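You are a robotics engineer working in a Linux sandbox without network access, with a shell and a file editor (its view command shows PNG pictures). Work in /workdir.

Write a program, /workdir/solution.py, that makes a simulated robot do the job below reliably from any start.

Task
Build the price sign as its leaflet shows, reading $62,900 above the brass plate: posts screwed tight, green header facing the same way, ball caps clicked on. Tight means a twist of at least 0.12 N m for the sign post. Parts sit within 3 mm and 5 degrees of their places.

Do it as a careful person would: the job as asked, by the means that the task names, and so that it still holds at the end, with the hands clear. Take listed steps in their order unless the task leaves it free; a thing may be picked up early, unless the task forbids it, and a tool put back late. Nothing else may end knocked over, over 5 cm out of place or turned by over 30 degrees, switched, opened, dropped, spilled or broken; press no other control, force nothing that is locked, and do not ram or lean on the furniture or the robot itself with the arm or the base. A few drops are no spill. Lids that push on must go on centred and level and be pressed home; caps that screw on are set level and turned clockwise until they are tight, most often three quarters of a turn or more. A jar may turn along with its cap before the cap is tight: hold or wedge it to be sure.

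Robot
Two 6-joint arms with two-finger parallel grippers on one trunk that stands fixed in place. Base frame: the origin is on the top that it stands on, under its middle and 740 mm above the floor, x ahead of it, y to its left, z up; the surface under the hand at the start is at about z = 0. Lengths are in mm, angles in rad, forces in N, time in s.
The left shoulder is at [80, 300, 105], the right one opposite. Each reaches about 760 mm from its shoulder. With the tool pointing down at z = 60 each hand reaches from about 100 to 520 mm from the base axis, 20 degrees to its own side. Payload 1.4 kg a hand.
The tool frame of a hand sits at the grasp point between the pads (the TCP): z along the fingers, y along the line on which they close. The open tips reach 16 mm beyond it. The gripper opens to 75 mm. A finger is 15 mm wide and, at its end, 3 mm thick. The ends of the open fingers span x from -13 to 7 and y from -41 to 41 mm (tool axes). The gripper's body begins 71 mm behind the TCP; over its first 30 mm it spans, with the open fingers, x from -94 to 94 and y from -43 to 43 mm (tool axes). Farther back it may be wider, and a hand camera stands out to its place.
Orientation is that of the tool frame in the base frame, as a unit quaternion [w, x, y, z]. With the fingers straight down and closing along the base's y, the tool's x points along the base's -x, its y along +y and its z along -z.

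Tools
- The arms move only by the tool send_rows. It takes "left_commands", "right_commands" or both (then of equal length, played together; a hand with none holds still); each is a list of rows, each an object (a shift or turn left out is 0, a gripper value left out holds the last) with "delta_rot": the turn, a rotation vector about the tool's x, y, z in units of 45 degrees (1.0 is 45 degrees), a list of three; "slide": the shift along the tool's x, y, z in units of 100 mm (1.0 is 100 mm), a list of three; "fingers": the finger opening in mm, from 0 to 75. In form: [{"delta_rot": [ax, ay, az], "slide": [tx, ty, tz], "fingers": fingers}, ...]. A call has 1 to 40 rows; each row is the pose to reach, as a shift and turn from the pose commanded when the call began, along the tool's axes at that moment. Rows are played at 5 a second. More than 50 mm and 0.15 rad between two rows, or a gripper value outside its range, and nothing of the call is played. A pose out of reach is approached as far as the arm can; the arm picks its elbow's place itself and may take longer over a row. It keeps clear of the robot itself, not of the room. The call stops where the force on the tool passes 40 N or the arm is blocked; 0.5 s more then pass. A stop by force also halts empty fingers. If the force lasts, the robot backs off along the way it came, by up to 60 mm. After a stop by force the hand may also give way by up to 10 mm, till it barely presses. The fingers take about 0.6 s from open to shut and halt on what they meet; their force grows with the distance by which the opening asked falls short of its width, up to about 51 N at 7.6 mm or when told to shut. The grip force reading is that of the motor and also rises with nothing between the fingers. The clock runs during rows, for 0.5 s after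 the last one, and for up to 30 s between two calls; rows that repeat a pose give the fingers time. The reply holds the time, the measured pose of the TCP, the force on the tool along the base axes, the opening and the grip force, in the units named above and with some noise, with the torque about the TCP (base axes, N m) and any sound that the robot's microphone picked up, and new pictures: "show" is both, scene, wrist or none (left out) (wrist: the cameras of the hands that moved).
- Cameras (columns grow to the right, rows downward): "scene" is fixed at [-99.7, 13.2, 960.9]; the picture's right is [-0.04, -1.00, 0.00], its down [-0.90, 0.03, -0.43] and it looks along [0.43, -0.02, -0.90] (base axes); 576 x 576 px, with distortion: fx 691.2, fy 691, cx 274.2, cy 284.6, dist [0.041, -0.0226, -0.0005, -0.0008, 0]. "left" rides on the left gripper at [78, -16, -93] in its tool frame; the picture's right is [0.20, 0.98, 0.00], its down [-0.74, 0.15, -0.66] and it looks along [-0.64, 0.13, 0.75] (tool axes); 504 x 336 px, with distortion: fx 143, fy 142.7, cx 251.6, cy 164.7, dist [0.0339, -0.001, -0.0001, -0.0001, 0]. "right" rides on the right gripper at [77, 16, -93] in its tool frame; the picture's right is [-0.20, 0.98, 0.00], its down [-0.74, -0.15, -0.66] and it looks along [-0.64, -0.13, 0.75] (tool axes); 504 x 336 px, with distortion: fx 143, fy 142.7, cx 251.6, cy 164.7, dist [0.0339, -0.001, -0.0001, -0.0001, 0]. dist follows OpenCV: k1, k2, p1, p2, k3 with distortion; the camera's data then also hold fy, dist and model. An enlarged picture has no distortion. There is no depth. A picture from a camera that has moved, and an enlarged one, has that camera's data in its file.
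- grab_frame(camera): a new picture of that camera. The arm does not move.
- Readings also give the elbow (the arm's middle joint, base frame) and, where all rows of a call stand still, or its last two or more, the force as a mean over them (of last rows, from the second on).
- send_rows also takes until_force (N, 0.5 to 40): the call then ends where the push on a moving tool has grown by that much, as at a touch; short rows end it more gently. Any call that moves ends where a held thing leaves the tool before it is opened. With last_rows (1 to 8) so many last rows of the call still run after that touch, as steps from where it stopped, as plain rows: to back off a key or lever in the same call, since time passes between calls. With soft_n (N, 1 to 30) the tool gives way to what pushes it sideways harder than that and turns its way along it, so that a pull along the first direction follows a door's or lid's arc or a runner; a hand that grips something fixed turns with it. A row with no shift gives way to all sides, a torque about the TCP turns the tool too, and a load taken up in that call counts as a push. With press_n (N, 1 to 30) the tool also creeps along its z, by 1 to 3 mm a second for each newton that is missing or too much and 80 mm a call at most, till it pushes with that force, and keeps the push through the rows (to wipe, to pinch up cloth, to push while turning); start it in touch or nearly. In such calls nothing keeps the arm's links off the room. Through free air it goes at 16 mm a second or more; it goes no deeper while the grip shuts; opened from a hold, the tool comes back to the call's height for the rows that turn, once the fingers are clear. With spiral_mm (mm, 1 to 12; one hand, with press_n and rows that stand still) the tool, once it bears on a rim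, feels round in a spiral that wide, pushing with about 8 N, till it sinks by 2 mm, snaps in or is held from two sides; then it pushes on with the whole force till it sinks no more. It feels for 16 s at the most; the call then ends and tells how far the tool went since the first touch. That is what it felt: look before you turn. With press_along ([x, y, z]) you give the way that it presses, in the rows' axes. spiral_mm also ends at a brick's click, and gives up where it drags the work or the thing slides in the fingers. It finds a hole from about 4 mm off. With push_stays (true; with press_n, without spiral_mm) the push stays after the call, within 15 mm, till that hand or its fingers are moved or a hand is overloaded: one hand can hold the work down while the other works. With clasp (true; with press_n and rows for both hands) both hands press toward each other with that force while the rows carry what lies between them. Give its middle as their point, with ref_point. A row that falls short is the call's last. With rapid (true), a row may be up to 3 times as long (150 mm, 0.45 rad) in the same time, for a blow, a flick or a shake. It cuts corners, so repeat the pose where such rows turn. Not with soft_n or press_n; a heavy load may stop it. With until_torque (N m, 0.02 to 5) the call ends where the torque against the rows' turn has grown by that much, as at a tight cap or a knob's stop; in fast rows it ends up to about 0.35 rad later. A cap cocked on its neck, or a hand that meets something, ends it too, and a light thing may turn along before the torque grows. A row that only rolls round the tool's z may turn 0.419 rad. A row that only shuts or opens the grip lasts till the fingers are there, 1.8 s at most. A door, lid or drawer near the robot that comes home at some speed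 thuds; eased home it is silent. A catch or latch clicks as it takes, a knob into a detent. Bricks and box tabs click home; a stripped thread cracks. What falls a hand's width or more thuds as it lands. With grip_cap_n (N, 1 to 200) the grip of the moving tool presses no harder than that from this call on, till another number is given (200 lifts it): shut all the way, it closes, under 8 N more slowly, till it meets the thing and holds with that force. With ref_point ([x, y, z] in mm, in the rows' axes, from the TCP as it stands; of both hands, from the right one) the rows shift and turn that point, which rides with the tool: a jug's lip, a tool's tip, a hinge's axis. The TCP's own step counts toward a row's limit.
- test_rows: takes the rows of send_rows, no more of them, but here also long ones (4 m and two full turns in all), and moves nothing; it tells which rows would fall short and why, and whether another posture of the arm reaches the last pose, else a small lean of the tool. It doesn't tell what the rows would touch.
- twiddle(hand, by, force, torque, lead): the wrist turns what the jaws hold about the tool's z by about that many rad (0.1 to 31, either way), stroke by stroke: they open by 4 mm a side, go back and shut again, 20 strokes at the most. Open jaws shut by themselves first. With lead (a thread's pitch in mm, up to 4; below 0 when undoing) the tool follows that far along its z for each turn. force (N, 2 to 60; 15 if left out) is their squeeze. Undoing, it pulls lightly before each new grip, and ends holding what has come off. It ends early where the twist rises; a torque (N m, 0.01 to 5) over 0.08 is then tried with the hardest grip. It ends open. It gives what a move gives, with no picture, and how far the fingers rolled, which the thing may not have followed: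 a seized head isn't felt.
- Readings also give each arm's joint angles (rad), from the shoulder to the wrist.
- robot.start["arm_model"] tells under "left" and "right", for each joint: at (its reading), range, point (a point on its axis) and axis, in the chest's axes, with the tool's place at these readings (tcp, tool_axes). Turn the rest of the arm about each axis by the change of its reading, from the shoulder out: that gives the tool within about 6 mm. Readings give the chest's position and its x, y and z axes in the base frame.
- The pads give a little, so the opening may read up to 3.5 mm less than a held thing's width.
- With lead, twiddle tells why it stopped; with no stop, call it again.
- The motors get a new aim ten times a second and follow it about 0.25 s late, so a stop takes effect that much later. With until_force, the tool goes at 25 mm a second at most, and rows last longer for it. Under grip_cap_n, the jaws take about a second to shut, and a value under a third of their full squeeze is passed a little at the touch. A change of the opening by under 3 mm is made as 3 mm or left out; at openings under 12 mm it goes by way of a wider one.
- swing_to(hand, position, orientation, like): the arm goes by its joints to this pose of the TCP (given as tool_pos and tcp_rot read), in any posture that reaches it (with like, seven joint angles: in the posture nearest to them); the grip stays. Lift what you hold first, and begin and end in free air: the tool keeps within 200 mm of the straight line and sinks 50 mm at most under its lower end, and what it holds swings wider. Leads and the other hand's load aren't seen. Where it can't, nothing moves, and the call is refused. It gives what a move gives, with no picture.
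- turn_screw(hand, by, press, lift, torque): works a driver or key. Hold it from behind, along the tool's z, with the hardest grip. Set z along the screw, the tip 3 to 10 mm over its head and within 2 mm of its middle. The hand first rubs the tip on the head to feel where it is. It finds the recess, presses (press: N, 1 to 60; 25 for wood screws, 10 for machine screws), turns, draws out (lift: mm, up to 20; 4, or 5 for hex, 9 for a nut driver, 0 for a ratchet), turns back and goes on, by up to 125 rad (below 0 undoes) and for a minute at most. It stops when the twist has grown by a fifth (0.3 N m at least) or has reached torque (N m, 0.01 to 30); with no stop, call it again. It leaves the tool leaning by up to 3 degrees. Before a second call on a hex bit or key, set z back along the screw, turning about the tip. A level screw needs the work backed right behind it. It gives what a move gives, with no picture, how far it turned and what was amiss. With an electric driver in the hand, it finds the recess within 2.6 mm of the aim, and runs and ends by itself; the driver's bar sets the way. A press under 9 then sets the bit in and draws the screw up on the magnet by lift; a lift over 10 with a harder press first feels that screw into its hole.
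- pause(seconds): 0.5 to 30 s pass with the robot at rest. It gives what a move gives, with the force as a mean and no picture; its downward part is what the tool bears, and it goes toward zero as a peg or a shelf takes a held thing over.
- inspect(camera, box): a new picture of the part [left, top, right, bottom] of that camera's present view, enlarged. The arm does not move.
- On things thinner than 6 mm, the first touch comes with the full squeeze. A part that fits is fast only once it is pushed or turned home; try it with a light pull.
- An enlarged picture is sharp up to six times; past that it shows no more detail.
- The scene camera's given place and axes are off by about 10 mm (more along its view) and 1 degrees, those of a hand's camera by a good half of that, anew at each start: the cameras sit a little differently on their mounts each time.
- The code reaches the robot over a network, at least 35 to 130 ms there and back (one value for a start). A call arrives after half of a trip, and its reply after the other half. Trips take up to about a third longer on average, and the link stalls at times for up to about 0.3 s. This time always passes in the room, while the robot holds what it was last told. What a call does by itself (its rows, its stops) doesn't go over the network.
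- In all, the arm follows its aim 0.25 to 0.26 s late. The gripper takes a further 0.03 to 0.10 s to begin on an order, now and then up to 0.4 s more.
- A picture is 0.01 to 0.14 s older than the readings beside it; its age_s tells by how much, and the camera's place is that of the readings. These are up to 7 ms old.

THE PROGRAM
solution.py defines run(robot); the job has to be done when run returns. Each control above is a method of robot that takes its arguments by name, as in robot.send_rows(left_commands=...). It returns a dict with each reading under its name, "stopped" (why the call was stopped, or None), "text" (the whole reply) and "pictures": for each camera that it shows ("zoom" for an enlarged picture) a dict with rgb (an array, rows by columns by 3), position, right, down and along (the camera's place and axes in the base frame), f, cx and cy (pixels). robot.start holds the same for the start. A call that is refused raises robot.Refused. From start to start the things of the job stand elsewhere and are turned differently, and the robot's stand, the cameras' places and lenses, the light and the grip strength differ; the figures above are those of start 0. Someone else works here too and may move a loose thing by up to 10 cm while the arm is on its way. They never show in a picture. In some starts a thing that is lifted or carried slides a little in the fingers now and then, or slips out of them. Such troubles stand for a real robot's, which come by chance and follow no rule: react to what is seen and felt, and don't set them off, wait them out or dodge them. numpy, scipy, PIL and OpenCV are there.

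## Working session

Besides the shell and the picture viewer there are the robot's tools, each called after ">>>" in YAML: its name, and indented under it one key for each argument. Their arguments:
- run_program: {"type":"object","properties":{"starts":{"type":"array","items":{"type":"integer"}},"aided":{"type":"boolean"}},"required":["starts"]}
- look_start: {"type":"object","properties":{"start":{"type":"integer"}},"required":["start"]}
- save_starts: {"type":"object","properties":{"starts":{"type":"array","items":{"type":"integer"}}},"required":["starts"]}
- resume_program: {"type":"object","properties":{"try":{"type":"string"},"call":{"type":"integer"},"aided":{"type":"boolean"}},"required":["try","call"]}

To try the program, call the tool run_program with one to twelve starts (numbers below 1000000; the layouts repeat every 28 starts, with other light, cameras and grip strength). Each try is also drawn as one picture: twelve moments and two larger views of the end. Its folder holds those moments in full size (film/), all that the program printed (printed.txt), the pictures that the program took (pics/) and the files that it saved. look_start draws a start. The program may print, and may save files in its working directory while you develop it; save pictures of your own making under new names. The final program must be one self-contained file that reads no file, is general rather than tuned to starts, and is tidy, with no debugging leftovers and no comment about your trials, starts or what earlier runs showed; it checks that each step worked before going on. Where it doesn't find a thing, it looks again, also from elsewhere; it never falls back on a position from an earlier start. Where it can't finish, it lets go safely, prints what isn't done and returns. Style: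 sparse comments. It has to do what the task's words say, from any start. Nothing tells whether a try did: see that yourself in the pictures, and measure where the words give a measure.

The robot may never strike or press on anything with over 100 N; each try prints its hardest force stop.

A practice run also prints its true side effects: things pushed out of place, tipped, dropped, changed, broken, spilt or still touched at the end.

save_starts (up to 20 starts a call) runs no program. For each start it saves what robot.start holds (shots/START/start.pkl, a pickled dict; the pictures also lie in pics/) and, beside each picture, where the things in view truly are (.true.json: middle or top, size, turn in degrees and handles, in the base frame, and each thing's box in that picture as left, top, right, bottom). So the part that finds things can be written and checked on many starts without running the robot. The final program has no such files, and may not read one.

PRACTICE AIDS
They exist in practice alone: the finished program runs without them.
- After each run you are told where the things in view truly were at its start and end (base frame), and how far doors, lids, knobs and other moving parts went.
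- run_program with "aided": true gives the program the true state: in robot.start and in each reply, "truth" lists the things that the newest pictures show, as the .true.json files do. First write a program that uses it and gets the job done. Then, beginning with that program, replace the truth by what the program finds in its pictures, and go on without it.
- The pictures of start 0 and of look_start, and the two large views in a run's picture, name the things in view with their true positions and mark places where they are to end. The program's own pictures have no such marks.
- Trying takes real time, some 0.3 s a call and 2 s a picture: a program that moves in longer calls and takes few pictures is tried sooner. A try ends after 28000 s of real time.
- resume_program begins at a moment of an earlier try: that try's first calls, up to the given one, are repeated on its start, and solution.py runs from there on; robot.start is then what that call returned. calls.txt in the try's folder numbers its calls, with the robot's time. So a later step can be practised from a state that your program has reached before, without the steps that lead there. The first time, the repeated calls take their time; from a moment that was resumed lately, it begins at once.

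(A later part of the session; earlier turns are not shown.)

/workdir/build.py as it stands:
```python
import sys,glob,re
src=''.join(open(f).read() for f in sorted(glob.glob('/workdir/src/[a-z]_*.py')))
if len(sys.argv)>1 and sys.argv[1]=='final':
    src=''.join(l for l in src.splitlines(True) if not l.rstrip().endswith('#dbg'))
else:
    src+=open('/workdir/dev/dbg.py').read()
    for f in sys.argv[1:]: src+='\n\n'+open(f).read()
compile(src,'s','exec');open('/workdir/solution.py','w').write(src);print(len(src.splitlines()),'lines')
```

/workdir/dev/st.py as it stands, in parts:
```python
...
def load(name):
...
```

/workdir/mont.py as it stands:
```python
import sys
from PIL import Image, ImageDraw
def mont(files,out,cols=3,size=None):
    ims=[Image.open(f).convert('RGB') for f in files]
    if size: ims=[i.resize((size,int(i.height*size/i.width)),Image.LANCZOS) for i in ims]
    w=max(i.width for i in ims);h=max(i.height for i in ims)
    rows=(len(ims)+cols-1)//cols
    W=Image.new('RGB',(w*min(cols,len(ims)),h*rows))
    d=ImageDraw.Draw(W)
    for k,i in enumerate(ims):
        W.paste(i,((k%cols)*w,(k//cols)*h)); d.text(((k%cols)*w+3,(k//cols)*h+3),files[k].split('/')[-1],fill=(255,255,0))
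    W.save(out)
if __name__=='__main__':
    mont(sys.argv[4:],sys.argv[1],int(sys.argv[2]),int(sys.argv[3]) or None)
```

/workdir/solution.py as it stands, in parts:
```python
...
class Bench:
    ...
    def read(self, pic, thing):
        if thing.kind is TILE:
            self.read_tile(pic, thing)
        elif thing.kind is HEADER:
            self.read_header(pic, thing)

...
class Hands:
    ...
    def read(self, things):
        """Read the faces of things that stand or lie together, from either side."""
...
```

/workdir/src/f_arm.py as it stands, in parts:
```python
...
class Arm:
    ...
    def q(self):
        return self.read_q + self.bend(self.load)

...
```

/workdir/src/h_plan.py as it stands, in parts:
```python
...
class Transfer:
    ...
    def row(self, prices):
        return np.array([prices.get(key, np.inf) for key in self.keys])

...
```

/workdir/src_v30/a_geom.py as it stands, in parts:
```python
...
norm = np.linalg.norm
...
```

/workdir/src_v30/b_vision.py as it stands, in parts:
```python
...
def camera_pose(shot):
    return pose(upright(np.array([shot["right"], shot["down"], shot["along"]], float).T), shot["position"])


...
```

```bash
cd /workdir && cat src/a_geom.py | head -40; awk 'length>120 && !/#dbg$/ {print FILENAME": "FNR}' src/*.py; grep -n "heard\|TROUBLE\|PICK\|PUT" runs/032_start262/log.txt | cut -c1-140 | head -20; sed -n '806,1135p' runs/031_start265/log.txt | grep -E "^  left \[|RETRIED|heard" | cut -c1-110 | tail -24
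```

```text
"""Build the price sign: tiles, posts, header and caps, in the leaflet's order.

The outlines of the parts are fitted to the pictures, and one filter keeps the poses of parts, cameras and arms.
Lengths are in mm; poses are 4 x 4 matrices in the base frame.
"""
import contextlib
import copy
import functools
import itertools
import re
from collections import Counter, namedtuple

import cv2
import numpy as np
from scipy.linalg import block_diag
from scipy.spatial import ConvexHull
from scipy.spatial.distance import cdist
from scipy.spatial.transform import Rotation

# ---------------------------------------------------------------- geometry

X, Y, Z = np.eye(3)
DEG = np.pi / 180
inv = np.linalg.inv
norm = np.linalg.norm


def unit(v):
    return v / np.maximum(norm(v, axis=-1, keepdims=True), 1e-12)


def rot(v):
    return cv2.Rodrigues(np.asarray(v, float))[0]


def rotvec(R):
    return Rotation.from_matrix(R[:3, :3]).as_rotvec()


def upright(R):
117:PICK cap None right 5 [ 668.1 -287.1   10.4]
170:PUT cap right [ 246.9 -121.8  107.8]
548:PICK cap None right 0 [ 246.5 -121.3  111. ]
577:   #194 send_rows right joints allow a turn about the tool's z of: [2.793, -1.571] heard: snap
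  RETRIED cap 0.76 [0.61, 0.76] 1.0
  RETRIED plinth 0.62 [0.62, 0.68, 0.68, 0.68] 0.0
  RETRIED cap 0.63 [0.63, 0.62, 0.62, 0.71, 0.68, 0.63, 0.64, 0.63, 0.66, 0.6] 0.4
  left [ 1.02 -0.44 12.75  0.69] [ 0.1 -0.9  0.6]
  left [ 2.16 -0.78 13.12  0.99] [ 0.2 -2.   1.1]
  left [ 1.11 -1.02 13.16 -0.  ] [ 0.4 -1.   1.1]
  left [-1.41  0.36 12.76  0.15] [-0.1  1.3 -0.6]
  left [-0.11 -0.08 12.73 -0.12] [0.1 0.1 0. ]
  left [ 0.27  0.47 12.95 -0.25] [-0.3 -0.3 -0.3]
  left [-0.29 -0.62 13.02 -0.06] [0.4 0.4 0.5]
  left [ 0.64  1.48 13.35  0.22] [-0.8 -0.8 -1.1]
  left [-1.48 -1.47 13.1   0.17] [0.9 1.6 1. ]
  left [ 1.09 -2.09 12.94 -0.27] [ 1.  -0.8  2. ]
  left [-1.32  1.73 13.11 -0.  ] [-0.8  1.1 -1.7]
  left [ 0.59  0.12 13.19 -0.34] [-0.1 -0.6  0. ]
  left [ 1.87  1.12 13.33 -0.01] [-0.8 -1.9 -0.6]
  left [-0.83 -1.73 12.79  0.04] [1.  1.  1.3]
  left [-2.53  0.86 13.77  0.06] [-0.2  2.4 -1.2]
  left [-0.65  2.8  13.15 -0.1 ] [-1.4  0.3 -2.5]
  left [ 0.46  2.54  4.03 -0.01] [-1.4 -0.7 -2.1]
  RETRIED cap 0.88 [0.52, 0.88] 1.4
  left [0.15 0.13 4.96 0.34] [-0.1 -0.2 -0.1]
  left [0.15 0.13 4.96 0.34] [-0.1 -0.2 -0.1]
   #378 send_rows left joints allow a turn about the tool's z of: [1.745, -2.618] heard: snap
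```

```bash
cd /workdir && rm -rf src_v33 && cp -r src src_v33 && python3 build.py final && grep -nE "dbg|log\(|snap\(|pickle|open\(|traceback|Recorder|truth|start [0-9]|trial[s ]*show|earlier run" solution.py; grep -n "#" solution.py | grep -v "# -----" | cut -c1-150; python3 - <<'E'
import ast,builtins,symtable
src=open('/workdir/solution.py').read(); t=symtable.symtable(src,'s','exec')
top={s.get_name() for s in t.get_symbols() if s.is_assigned() or s.is_imported() or s.is_namespace()}
def walk(x):
    for s in x.get_symbols():
        if s.is_global() and s.get_name() not in top and not hasattr(builtins,s.get_name()): print('undefined',x.get_name(),s.get_name())
    for c in x.get_children(): walk(c)
walk(t)
names=[n.id for n in ast.walk(ast.parse(src)) if isinstance(n,ast.Name) and isinstance(n.ctx,ast.Load)]
print('unused',[n for n in top if n not in names])
E
cp solution.py v/final_33.py
```

```text
2497 lines
211:    level = np.log(rgb + 4.)
479:        gate = ramp(np.log((inner[..., 0] + 4) / (outer[..., 0] + 4)), 0.05, 0.2)
578:SPARE = 12  # Grasps of this cost and more only serve to get a fallen thing out of a tight spot.
581:# The strokes on a tile's face: x from its middle and z from its foot, in turn.
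unused ['run']
```

>>> run_program:
  starts: [268,269,270,273,278,279]

```text
start 268: the program ran to its end; ended at 1195 s after 955 calls; force stops 0; side effects: none; picture: runs/033_start268/film.png
truly, at the start (base frame, mm): sign plinth middle [155.0, 19.0, 19.0], turned -103.0 degrees; zero tile middle [314.0, 72.0, 38.0], turned -90.0 degrees; nine tile middle [314.0, 20.0, 38.0], turned -90.0 degrees; dollar tile middle [315.0, -84.0, 38.0], turned -90.0 degrees; two tile middle [316.0, -136.0, 38.0], turned -90.0 degrees; zero tile middle [316.0, -188.0, 38.0], turned -90.0 degrees; six tile middle [317.0, -292.0, 38.0], turned -90.0 degrees; sign header middle [448.0, -126.0, 40.0], turned 92.0 degrees; sign post middle [302.0, 215.0, 47.0], turned -83.0 degrees; sign post middle [418.0, -361.0, 47.0], turned -64.0 degrees; ball cap middle [470.0, 207.0, 12.0], turned -155.0 degrees; ball cap middle [200.0, -295.0, 12.0], turned -14.0 degrees; light bulb middle [420.0, 362.0, 38.0], turned -90.0 degrees; three tile middle [316.0, -240.0, 38.0], turned -90.0 degrees; light bulb middle [420.0, 410.0, 38.0], turned -90.0 degrees; bulb block middle [420.0, 410.0, 9.0], turned -90.0 degrees
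truly, at the end (base frame, mm): sign plinth middle [154.0, 18.0, 19.0], turned -102.0 degrees; sign header middle [154.0, 18.0, 136.0], turned -102.0 degrees; ball cap middle [187.0, 177.0, 127.0], turned -174.0 degrees; ball cap middle [121.0, -141.0, 127.0], turned -163.0 degrees; reflector middle [285.0, 385.0, 20.0], turned -90.0 degrees; light bulb middle [420.0, 410.0, 38.0], turned -90.0 degrees; bulb block middle [420.0, 410.0, 9.0], turned -90.0 degrees; light bulb middle [420.0, 362.0, 38.0], turned -90.0 degrees
Setback with 7 steps done: the post would not go into its place
The sign is built.

start 269: the program ran to its end; ended at 1018 s after 769 calls; force stops 1, the hardest at 48 N; side effects: none; picture: runs/033_start269/film.png
truly, at the start (base frame, mm): sign plinth middle [253.0, 124.0, 19.0], turned -99.0 degrees; zero tile middle [368.0, 207.0, 38.0], turned -92.0 degrees; nine tile middle [367.0, 155.0, 38.0], turned -92.0 degrees; dollar tile middle [364.0, 51.0, 38.0], turned -92.0 degrees; two tile middle [362.0, -1.0, 38.0], turned -92.0 degrees; zero tile middle [361.0, -53.0, 38.0], turned -92.0 degrees; six tile middle [358.0, -156.0, 38.0], turned -92.0 degrees; sign header middle [434.0, 16.0, 40.0], turned 88.0 degrees; sign post middle [354.0, 313.0, 47.0], turned -61.0 degrees; sign post middle [293.0, -185.0, 47.0], turned -92.0 degrees; ball cap middle [473.0, 310.0, 12.0], turned -165.0 degrees; ball cap middle [341.0, -270.0, 12.0], turned 17.0 degrees; light bulb middle [420.0, 462.0, 38.0], turned -90.0 degrees; five tile middle [365.0, 103.0, 38.0], turned -92.0 degrees; three tile middle [359.0, -104.0, 38.0], turned -92.0 degrees; light bulb middle [420.0, 510.0, 38.0], turned -90.0 degrees
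truly, at the end (base frame, mm): sign plinth middle [251.0, 124.0, 19.0], turned -98.0 degrees; nine tile middle [247.0, 101.0, 45.0], turned -98.0 degrees; dollar tile middle [267.0, 241.0, 45.0], turned -98.0 degrees; two tile middle [254.0, 147.0, 45.0], turned -98.0 degrees; six tile middle [260.0, 194.0, 45.0], turned -98.0 degrees; sign header middle [250.0, 124.0, 136.0], turned -98.0 degrees; sign post middle [274.0, 285.0, 73.0], turned -76.0 degrees; sign post middle [228.0, -36.0, 73.0], turned -105.0 degrees; ball cap middle [274.0, 285.0, 127.0], turned 140.0 degrees; ball cap middle [228.0, -36.0, 127.0], turned -70.0 degrees; reflector middle [285.0, 485.0, 20.0], turned -90.0 degrees; bulb block middle [420.0, 510.0, 9.0], turned -90.0 degrees
Setback with 8 steps done: the left hand was stopped: stopped in row 1 (left hand): the force on the tool passed its limit at 48 N (the readings are from after the stop); the commanded pose is now the measured one
The sign is built.

start 270: the program ran to its end; ended at 1049 s after 831 calls; force stops 0; side effects: none; picture: runs/033_start270/film.png
truly, at the start (base frame, mm): sign plinth middle [154.0, -48.0, 19.0], turned -78.0 degrees; zero tile middle [292.0, 11.0, 38.0], turned -89.0 degrees; nine tile middle [293.0, -41.0, 38.0], turned -89.0 degrees; dollar tile middle [295.0, -145.0, 38.0], turned -89.0 degrees; two tile middle [296.0, -197.0, 38.0], turned -89.0 degrees; zero tile middle [297.0, -249.0, 38.0], turned -89.0 degrees; six tile middle [300.0, -353.0, 38.0], turned -89.0 degrees; sign header middle [390.0, -54.0, 40.0], turned 99.0 degrees; sign post middle [286.0, 152.0, 47.0], turned -80.0 degrees; sign post middle [387.0, -285.0, 47.0], turned -60.0 degrees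; ball cap middle [369.0, 182.0, 12.0], turned -157.0 degrees; ball cap middle [428.0, -384.0, 12.0], turned 146.0 degrees; light bulb middle [420.0, 362.0, 38.0], turned -90.0 degrees; three tile middle [298.0, -301.0, 38.0], turned -89.0 degrees; light bulb middle [420.0, 410.0, 38.0], turned -90.0 degrees; bulb block middle [420.0, 410.0, 9.0], turned -90.0 degrees
truly, at the end (base frame, mm): sign plinth middle [156.0, -48.0, 19.0], turned -76.0 degrees; zero tile middle [172.0, -117.0, 45.0], turned -76.0 degrees; nine tile middle [161.0, -71.0, 45.0], turned -76.0 degrees; dollar tile middle [128.0, 65.0, 45.0], turned -76.0 degrees; two tile middle [150.0, -26.0, 45.0], turned -77.0 degrees; zero tile middle [183.0, -162.0, 45.0], turned -76.0 degrees; six tile middle [139.0, 21.0, 45.0], turned -77.0 degrees; sign header middle [157.0, -48.0, 136.0], turned -77.0 degrees; sign post middle [118.0, 109.0, 73.0], turned -118.0 degrees; sign post middle [194.0, -206.0, 73.0], turned 79.0 degrees; ball cap middle [118.0, 109.0, 127.0], turned 155.0 degrees; ball cap middle [194.0, -206.0, 127.0], turned 151.0 degrees; lamp pan middle [305.0, 610.0, 15.0], turned -90.0 degrees; light bulb middle [420.0, 458.0, 38.0], turned -90.0 degrees; reflector middle [285.0, 385.0, 20.0], turned -90.0 degrees; light bulb middle [420.0, 410.0, 38.0], turned -90.0 degrees
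The sign is built.

start 273: the program ran to its end; ended at 1062 s after 855 calls; force stops 0; side effects: none; picture: runs/033_start273/film.png
truly, at the start (base frame, mm): sign plinth middle [154.0, -17.0, 19.0], turned -100.0 degrees; zero tile middle [332.0, 73.0, 38.0], turned -90.0 degrees; nine tile middle [332.0, 21.0, 38.0], turned -90.0 degrees; dollar tile middle [331.0, -83.0, 38.0], turned -90.0 degrees; two tile middle [331.0, -135.0, 38.0], turned -90.0 degrees; zero tile middle [331.0, -187.0, 38.0], turned -90.0 degrees; six tile middle [331.0, -291.0, 38.0], turned -90.0 degrees; sign header middle [450.0, -82.0, 40.0], turned 89.0 degrees; sign post middle [418.0, 193.0, 47.0], turned -90.0 degrees; sign post middle [437.0, -333.0, 47.0], turned -108.0 degrees; ball cap middle [263.0, -5.0, 12.0], turned 85.0 degrees; ball cap middle [220.0, -377.0, 12.0], turned 157.0 degrees; light bulb middle [420.0, 362.0, 38.0], turned -90.0 degrees; three tile middle [331.0, -239.0, 38.0], turned -90.0 degrees; light bulb middle [420.0, 410.0, 38.0], turned -90.0 degrees; bulb block middle [420.0, 410.0, 9.0], turned -90.0 degrees
truly, at the end (base frame, mm): sign plinth middle [156.0, -18.0, 19.0], turned -100.0 degrees; zero tile middle [134.0, -134.0, 45.0], turned -100.0 degrees; sign header middle [156.0, -17.0, 136.0], turned -100.0 degrees; sign post middle [127.0, -177.0, 73.0], turned 105.0 degrees; ball cap middle [185.0, 142.0, 127.0], turned 172.0 degrees; ball cap middle [127.0, -177.0, 127.0], turned 33.0 degrees; lamp pan middle [305.0, 610.0, 15.0], turned -90.0 degrees; reflector middle [285.0, 385.0, 20.0], turned -90.0 degrees; light bulb middle [420.0, 410.0, 38.0], turned -90.0 degrees; bulb block middle [420.0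, 410.0, 9.0], turned -90.0 degrees; light bulb middle [420.0, 362.0, 38.0], turned -90.0 degrees
The sign is built.

start 278: the program ran to its end; ended at 1110 s after 907 calls; force stops 0; side effects: none; picture: runs/033_start278/film.png
truly, at the start (base frame, mm): sign plinth middle [188.0, -75.0, 19.0], turned -82.0 degrees; zero tile middle [325.0, 98.0, 38.0], turned -91.0 degrees; nine tile middle [323.0, 46.0, 38.0], turned -91.0 degrees; dollar tile middle [321.0, -58.0, 38.0], turned -91.0 degrees; two tile middle [319.0, -110.0, 38.0], turned -91.0 degrees; zero tile middle [318.0, -162.0, 38.0], turned -91.0 degrees; six tile middle [315.0, -266.0, 38.0], turned -91.0 degrees; sign header middle [434.0, -192.0, 40.0], turned -82.0 degrees; sign post middle [357.0, 180.0, 47.0], turned -90.0 degrees; sign post middle [309.0, -350.0, 47.0], turned -100.0 degrees; ball cap middle [349.0, 245.0, 12.0], turned 23.0 degrees; ball cap middle [220.0, -409.0, 12.0], turned 172.0 degrees; light bulb middle [420.0, 362.0, 38.0], turned -90.0 degrees; light bulb middle [420.0, 410.0, 38.0], turned -90.0 degrees; three tile middle [317.0, -214.0, 38.0], turned -91.0 degrees; bulb block middle [420.0, 410.0, 9.0], turned -90.0 degrees
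truly, at the end (base frame, mm): sign plinth middle [185.0, -76.0, 19.0], turned -81.0 degrees; sign header middle [185.0, -75.0, 136.0], turned -82.0 degrees; sign post middle [161.0, 85.0, 73.0], turned 43.0 degrees; ball cap middle [161.0, 84.0, 128.0], turned 51.0 degrees; ball cap middle [210.0, -236.0, 127.0], turned -171.0 degrees; lamp pan middle [305.0, 610.0, 15.0], turned -90.0 degrees; reflector middle [285.0, 385.0, 20.0], turned -90.0 degrees; light bulb middle [420.0, 458.0, 38.0], turned -90.0 degrees; light bulb middle [420.0, 410.0, 38.0], turned -90.0 degrees; bulb block middle [420.0, 410.0, 9.0], turned -90.0 degrees; light bulb middle [420.0, 362.0, 38.0], turned -90.0 degrees
Setback with 10 steps done: the cap would not go into its place
The sign is built.

start 279: the program ran to its end; ended at 951 s after 743 calls; force stops 0; side effects: none; picture: runs/033_start279/film.png
truly, at the start (base frame, mm): sign plinth middle [259.0, 13.0, 19.0], turned -93.0 degrees; zero tile middle [356.0, 183.0, 38.0], turned -90.0 degrees; nine tile middle [356.0, 131.0, 38.0], turned -90.0 degrees; dollar tile middle [357.0, 27.0, 38.0], turned -90.0 degrees; two tile middle [357.0, -25.0, 38.0], turned -90.0 degrees; zero tile middle [357.0, -77.0, 38.0], turned -90.0 degrees; six tile middle [358.0, -181.0, 38.0], turned -90.0 degrees; sign header middle [452.0, -37.0, 40.0], turned -101.0 degrees; sign post middle [243.0, 272.0, 47.0], turned -68.0 degrees; sign post middle [335.0, -265.0, 47.0], turned -121.0 degrees; ball cap middle [463.0, 267.0, 12.0], turned -42.0 degrees; ball cap middle [220.0, -265.0, 12.0], turned -97.0 degrees; light bulb middle [420.0, 462.0, 38.0], turned -90.0 degrees; three tile middle [357.0, -129.0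, 38.0], turned -90.0 degrees; light bulb middle [420.0, 510.0, 38.0], turned -90.0 degrees; five tile middle [356.0, 79.0, 38.0], turned -90.0 degrees
truly, at the end (base frame, mm): sign plinth middle [260.0, 13.0, 19.0], turned -93.0 degrees; zero tile middle [253.0, -104.0, 45.0], turned -92.0 degrees; nine tile middle [258.0, -10.0, 45.0], turned -92.0 degrees; dollar tile middle [265.0, 131.0, 45.0], turned -93.0 degrees; two tile middle [260.0, 36.0, 45.0], turned -93.0 degrees; zero tile middle [256.0, -57.0, 45.0], turned -93.0 degrees; six tile middle [263.0, 84.0, 45.0], turned -93.0 degrees; sign header middle [260.0, 14.0, 136.0], turned -93.0 degrees; sign post middle [268.0, 175.0, 73.0], turned -89.0 degrees; sign post middle [252.0, -149.0, 73.0], turned -76.0 degrees; ball cap middle [268.0, 175.0, 127.0], turned 106.0 degrees; ball cap middle [252.0, -149.0, 127.0], turned -63.0 degrees; reflector middle [285.0, 485.0, 20.0], turned -90.0 degrees
Setback with 9 steps done: the cap is not where it was
The sign is built.
```

```bash
cd /workdir && ls runs/033_start269 | head; grep -n "stop" runs/033_start269/calls.txt | head; for r in 268 269 270 273 278 279; do ls runs/033_start$r/pics/*.png | sed 's/.*\///' | sort -n | tail -3 | tr '\n' ' '; echo; done; python3 mont.py v/a.png 3 576 $(for r in 268 269 270 273 278 279; do echo runs/033_start$r/pics/$(ls runs/033_start$r/pics | grep png | sort -n | tail -1); done)
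```

```text
calls.txt
film
film.png
pics
printed.txt
solution.py
1007_left.png 1008_zoom.png 1009_zoom.png 
807_zoom.png 818_zoom.png 821_zoom.png 
881_right.png 882_zoom.png 883_zoom.png 
906_right.png 907_zoom.png 908_zoom.png 
958_left.png 959_zoom.png 960_zoom.png 
781_zoom.png 792_zoom.png 795_zoom.png 
```

View /workdir/v/a.png

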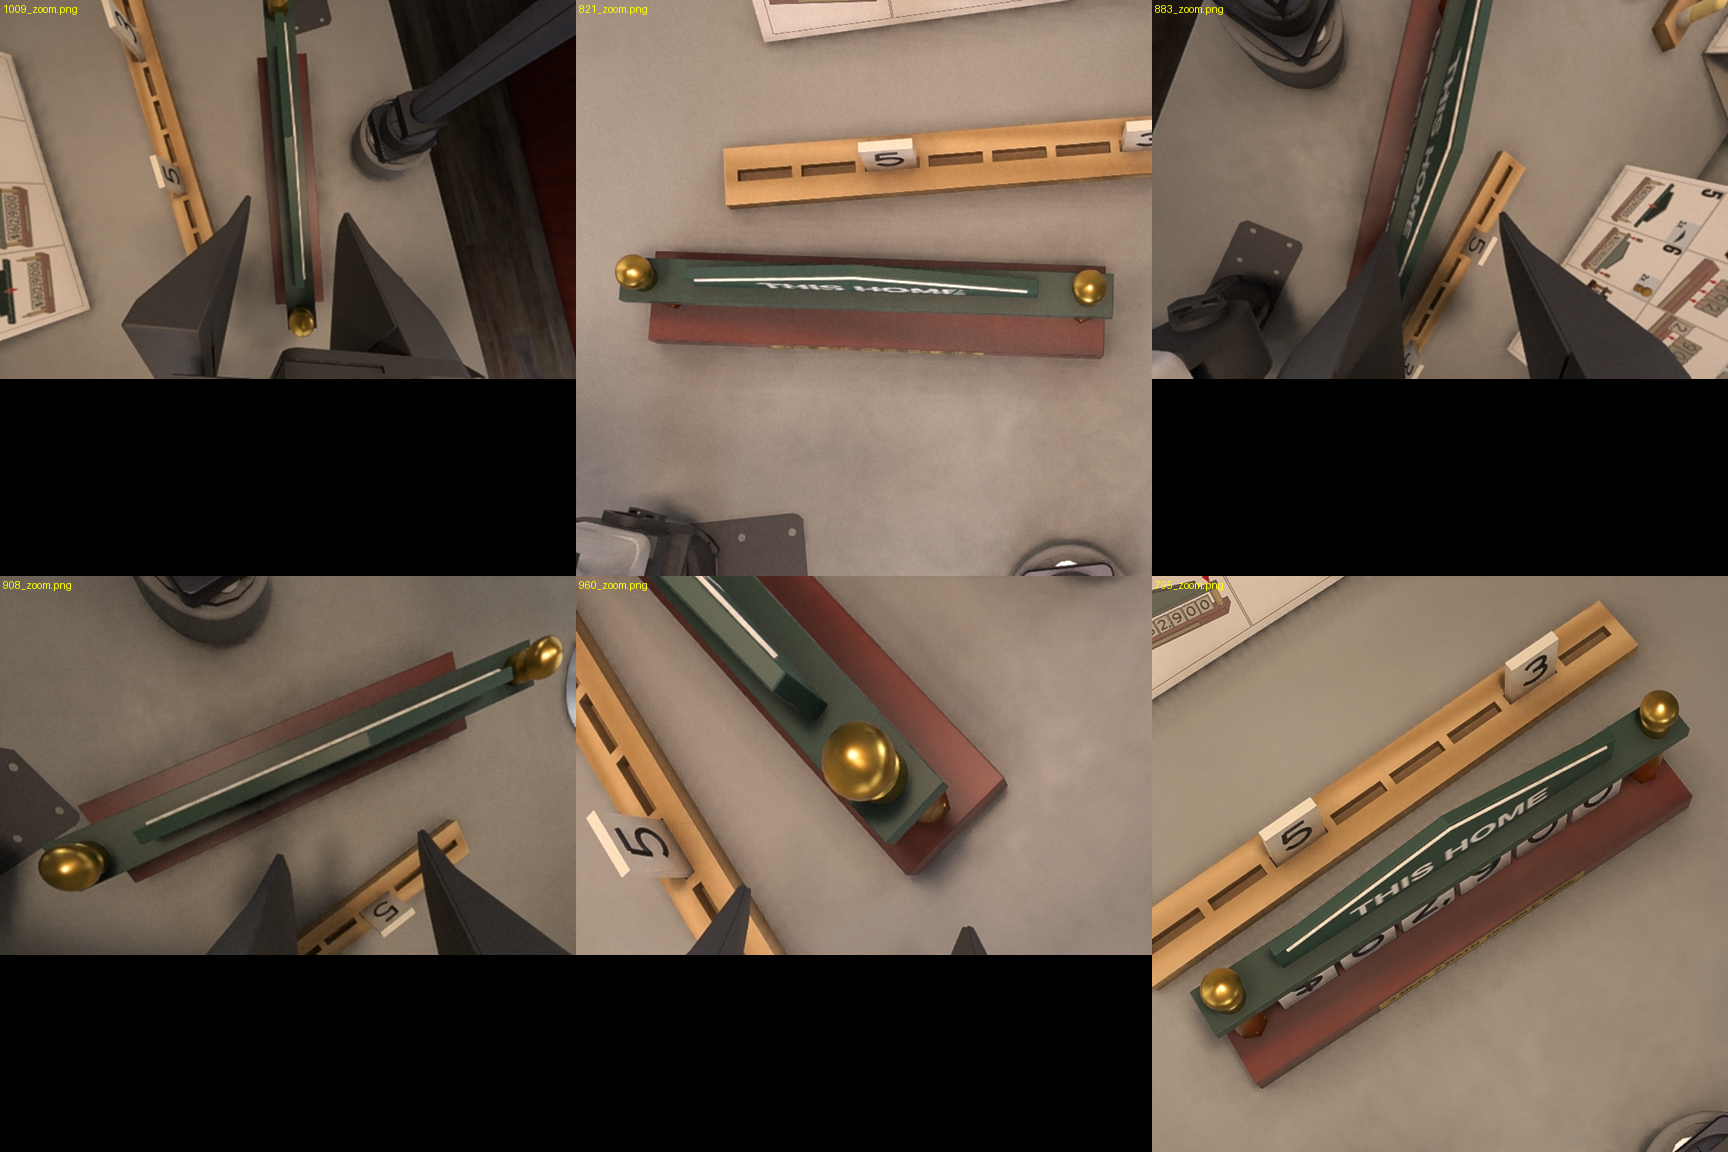

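View /workdir/runs/033_start269/film.png

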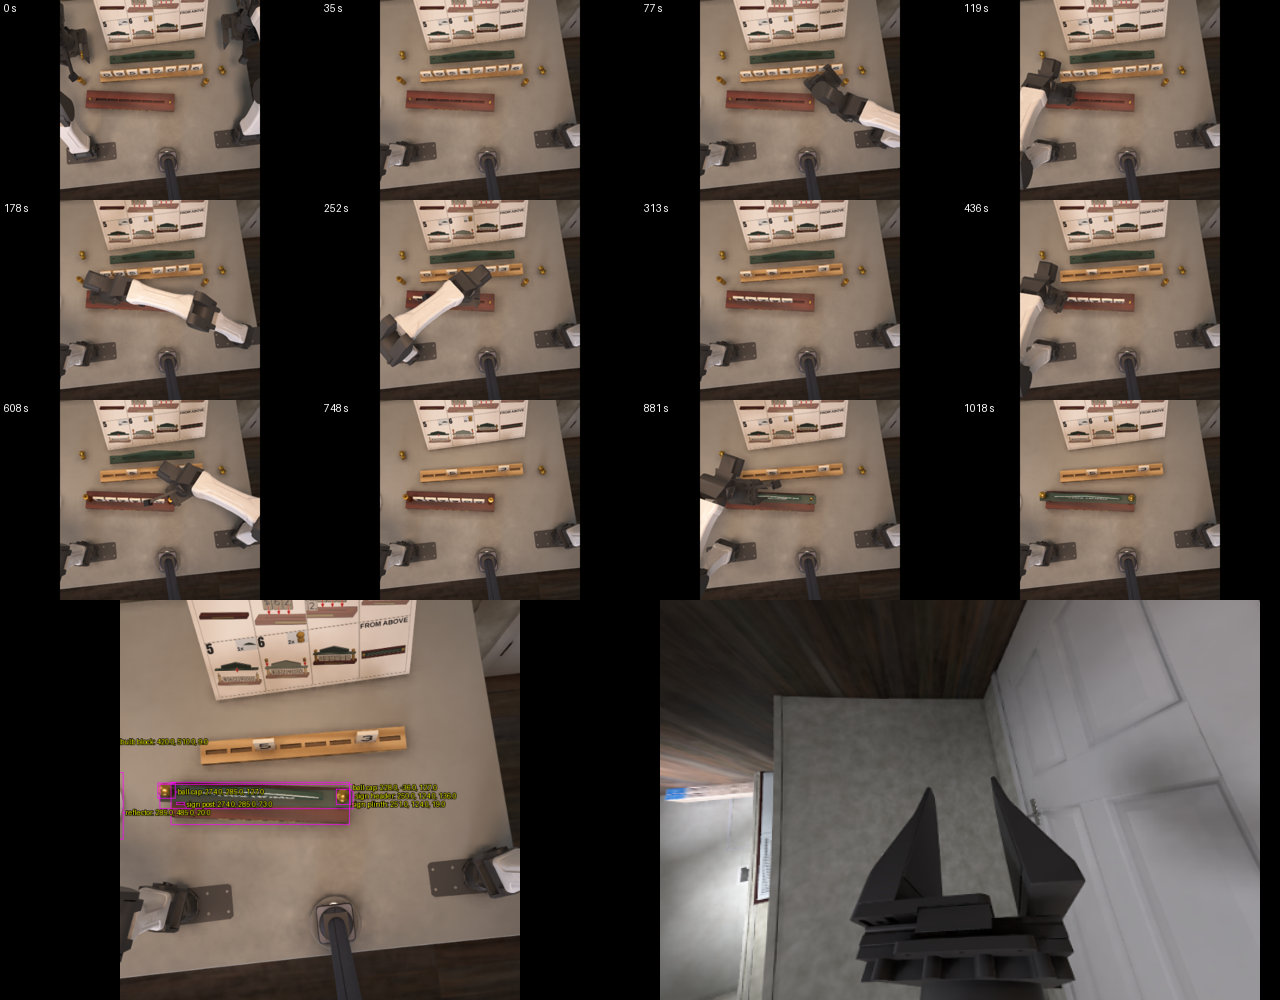

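```bash
cd /workdir && export OMP_NUM_THREADS=1 && cat > dev/side.py <<'E'
import sys,glob,json,re,numpy as np,cv2
# rectify the front of the sign from the late hand pictures that see it best
rows=[]
for arg in sys.argv[1:]:
    run,x,y,yaw=arg.split(',');c=np.array([float(x),float(y),0]);a=np.radians(float(yaw))
    ex=np.array([np.cos(a),np.sin(a),0]);ey=np.array([-np.sin(a),np.cos(a),0])
    files=sorted(glob.glob(f'/workdir/runs/{run}/pics/*.json'),key=lambda f:int(re.findall(r'(\d+)_',f.split('/')[-1])[0]))
    cand=[]
    for f in files[int(len(files)*.55):]:
        d=json.load(open(f))
        if 'position' not in d: continue
        o=np.array(d['position']);R=np.array([d['right'],d['down'],d['along']]);im=cv2.imread(f[:-5]+'.png')
        u,v=np.meshgrid(np.arange(-190,190,.7),np.arange(185,0,-.7))
        P=c+u[...,None]*ex-4*ey+v[...,None]*np.array([0,0,1]);q=(P-o)@R.T;n=q[...,:2]/np.maximum(q[...,2:],1)
        k=d.get('dist') or [0,0];r2=(n**2).sum(-1,keepdims=True);px=n*(1+k[0]*r2+k[1]*r2**2)*d['f']+[d['cx'],d['cy']]
        ok=(q[...,2]>5)&(px>0).all(-1)&(px[...,0]<im.shape[1])&(px[...,1]<im.shape[0])
        front=-(o-c)@ey; w=cv2.remap(im,px[...,0].astype('f4'),px[...,1].astype('f4'),cv2.INTER_CUBIC)*ok[...,None]
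        band=(v>30)&(v<78)&(abs(u)<140);g=w.mean(-1)
        score=front/np.linalg.norm(o-c-[0,0,50])*ok[band].mean()*(g[band]>70).mean()
        cand.append((score,f,w))
    cand.sort(key=lambda t:-t[0]);row=[]
    for s,f,w in cand[:9:3]:
        w=(255*(w/255)**.7).astype('u1');cv2.putText(w,run[-3:]+' '+f.split('/')[-1][:-5],(3,14),0,.5,(0,255,255));row.append(w)
    rows.append(np.hstack(row))
cv2.imwrite('/workdir/v/a.png',np.vstack(rows))
E
python3 dev/side.py 033_start268,154,18,-102 033_start269,251,124,-98 033_start273,156,-18,-100 033_start278,185,-76,-81; awk '$2>640 && $2<752' runs/033_start269/calls.txt | tr '\n' ';' | cut -c1-2500
```

```text
484 640.8 s send_rows;485 640.9 s test_rows;486 645.3 s send_rows;487 646.8 s send_rows;488 646.9 s test_rows;489 652.1 s send_rows;490 652.2 s inspect;491 653.5 s send_rows;492 654.9 s send_rows;493 655.1 s test_rows;494 658.3 s send_rows;495 659.5 s send_rows;496 659.7 s test_rows;497 664.1 s send_rows;498 665.5 s send_rows;499 665.7 s test_rows;500 670.9 s send_rows;501 671.0 s inspect;502 672.3 s send_rows;503 673.7 s send_rows;504 673.9 s test_rows;505 677.1 s send_rows;506 678.3 s send_rows;507 678.4 s test_rows;508 685.2 s send_rows;509 686.7 s send_rows;510 686.8 s test_rows;511 692.0 s send_rows;512 692.1 s inspect;513 693.4 s send_rows;514 694.8 s send_rows;515 694.9 s test_rows;516 697.3 s send_rows;517 697.4 s test_rows;518 698.7 s send_rows;519 700.1 s send_rows;520 701.7 s send_rows;521 701.9 s inspect;522 707.3 s send_rows;523 711.1 s send_rows;524 711.3 s test_rows;525 711.4 s test_rows;526 711.5 s test_rows;527 711.6 s test_rows;528 711.8 s test_rows;529 711.9 s test_rows;530 712.0 s test_rows;531 712.1 s test_rows;532 716.0 s send_rows;533 719.6 s send_rows;534 720.7 s send_rows;535 720.8 s inspect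;536 723.6 s send_rows;537 723.7 s inspect;538 724.7 s send_rows;539 726.1 s send_rows;540 727.1 s send_rows;541 727.3 s test_rows;542 727.4 s test_rows;543 727.5 s test_rows;544 727.6 s test_rows;545 733.2 s send_rows;546 734.7 s send_rows;547 734.8 s inspect;548 736.9 s send_rows;549 738.5 s pause;550 739.8 s send_rows;551 744.1 s send_rows;552 748.1 s send_rows;553 748.3 s grab_frame;554 748.4 s inspect;555 748.7 s inspect;556 748.9 s inspect;557 749.1 s inspect;558 749.6 s test_rows;
```

View /workdir/v/a.png

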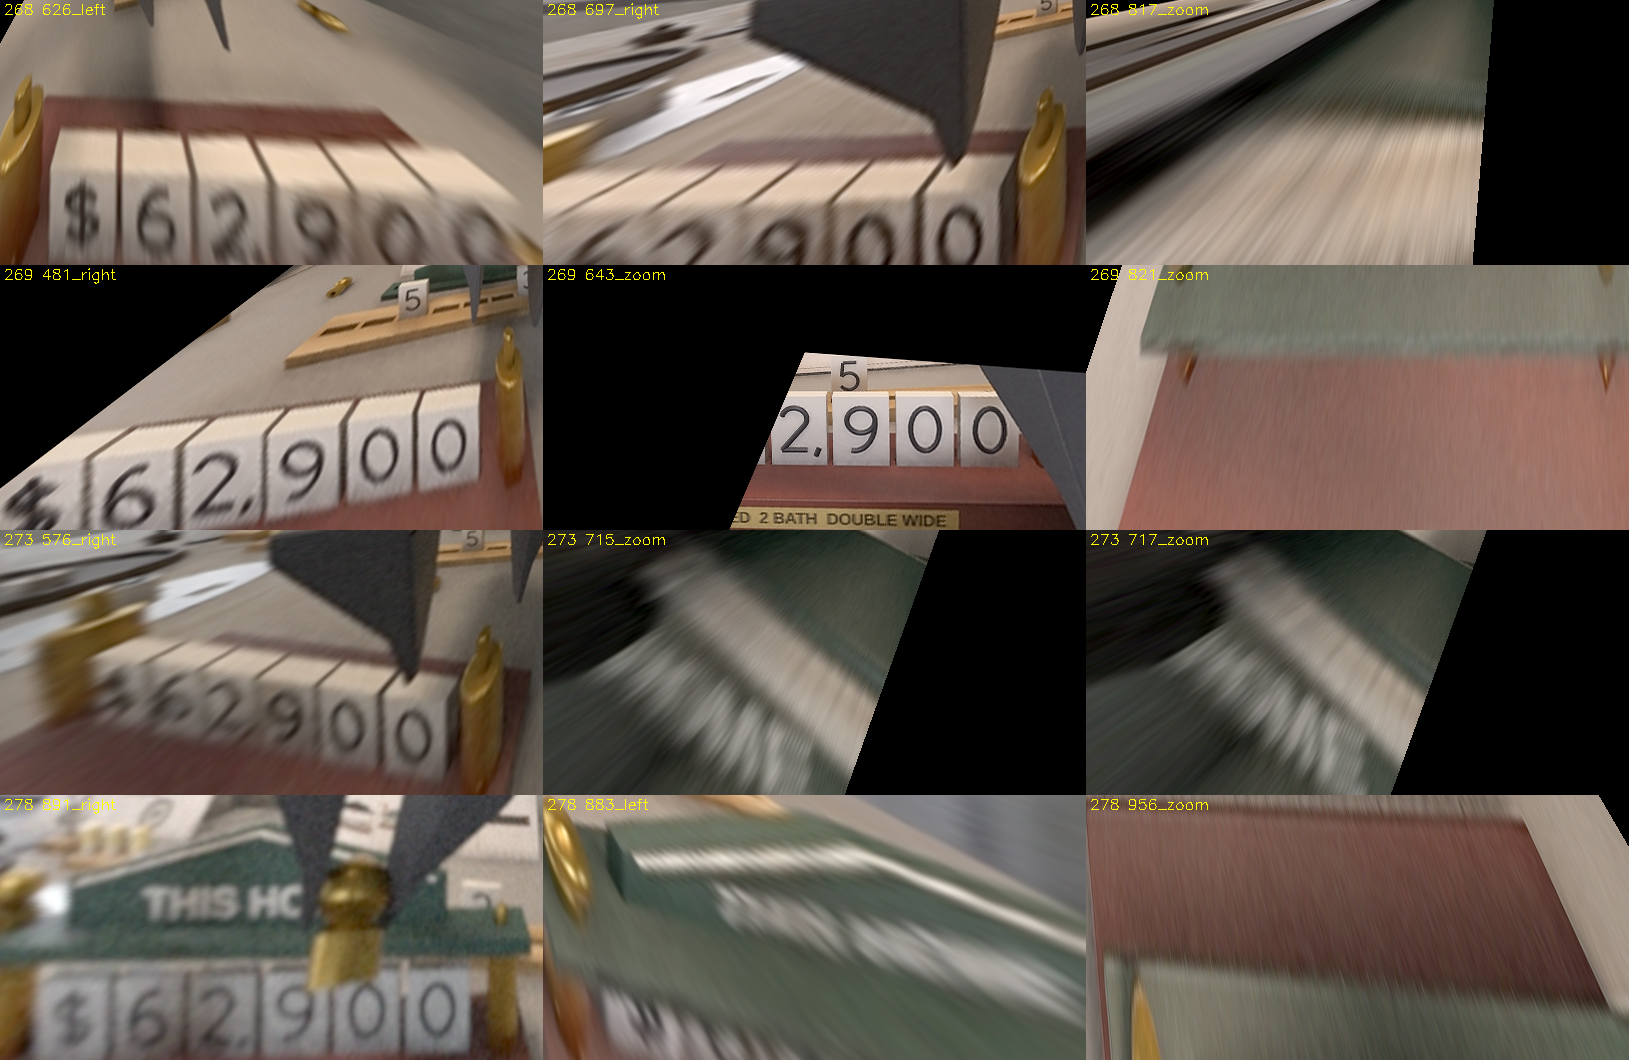

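```bash
cd /workdir && cmp solution.py v/final_33.py && echo same && wc -l solution.py
```

```text
same
2497 solution.py
```

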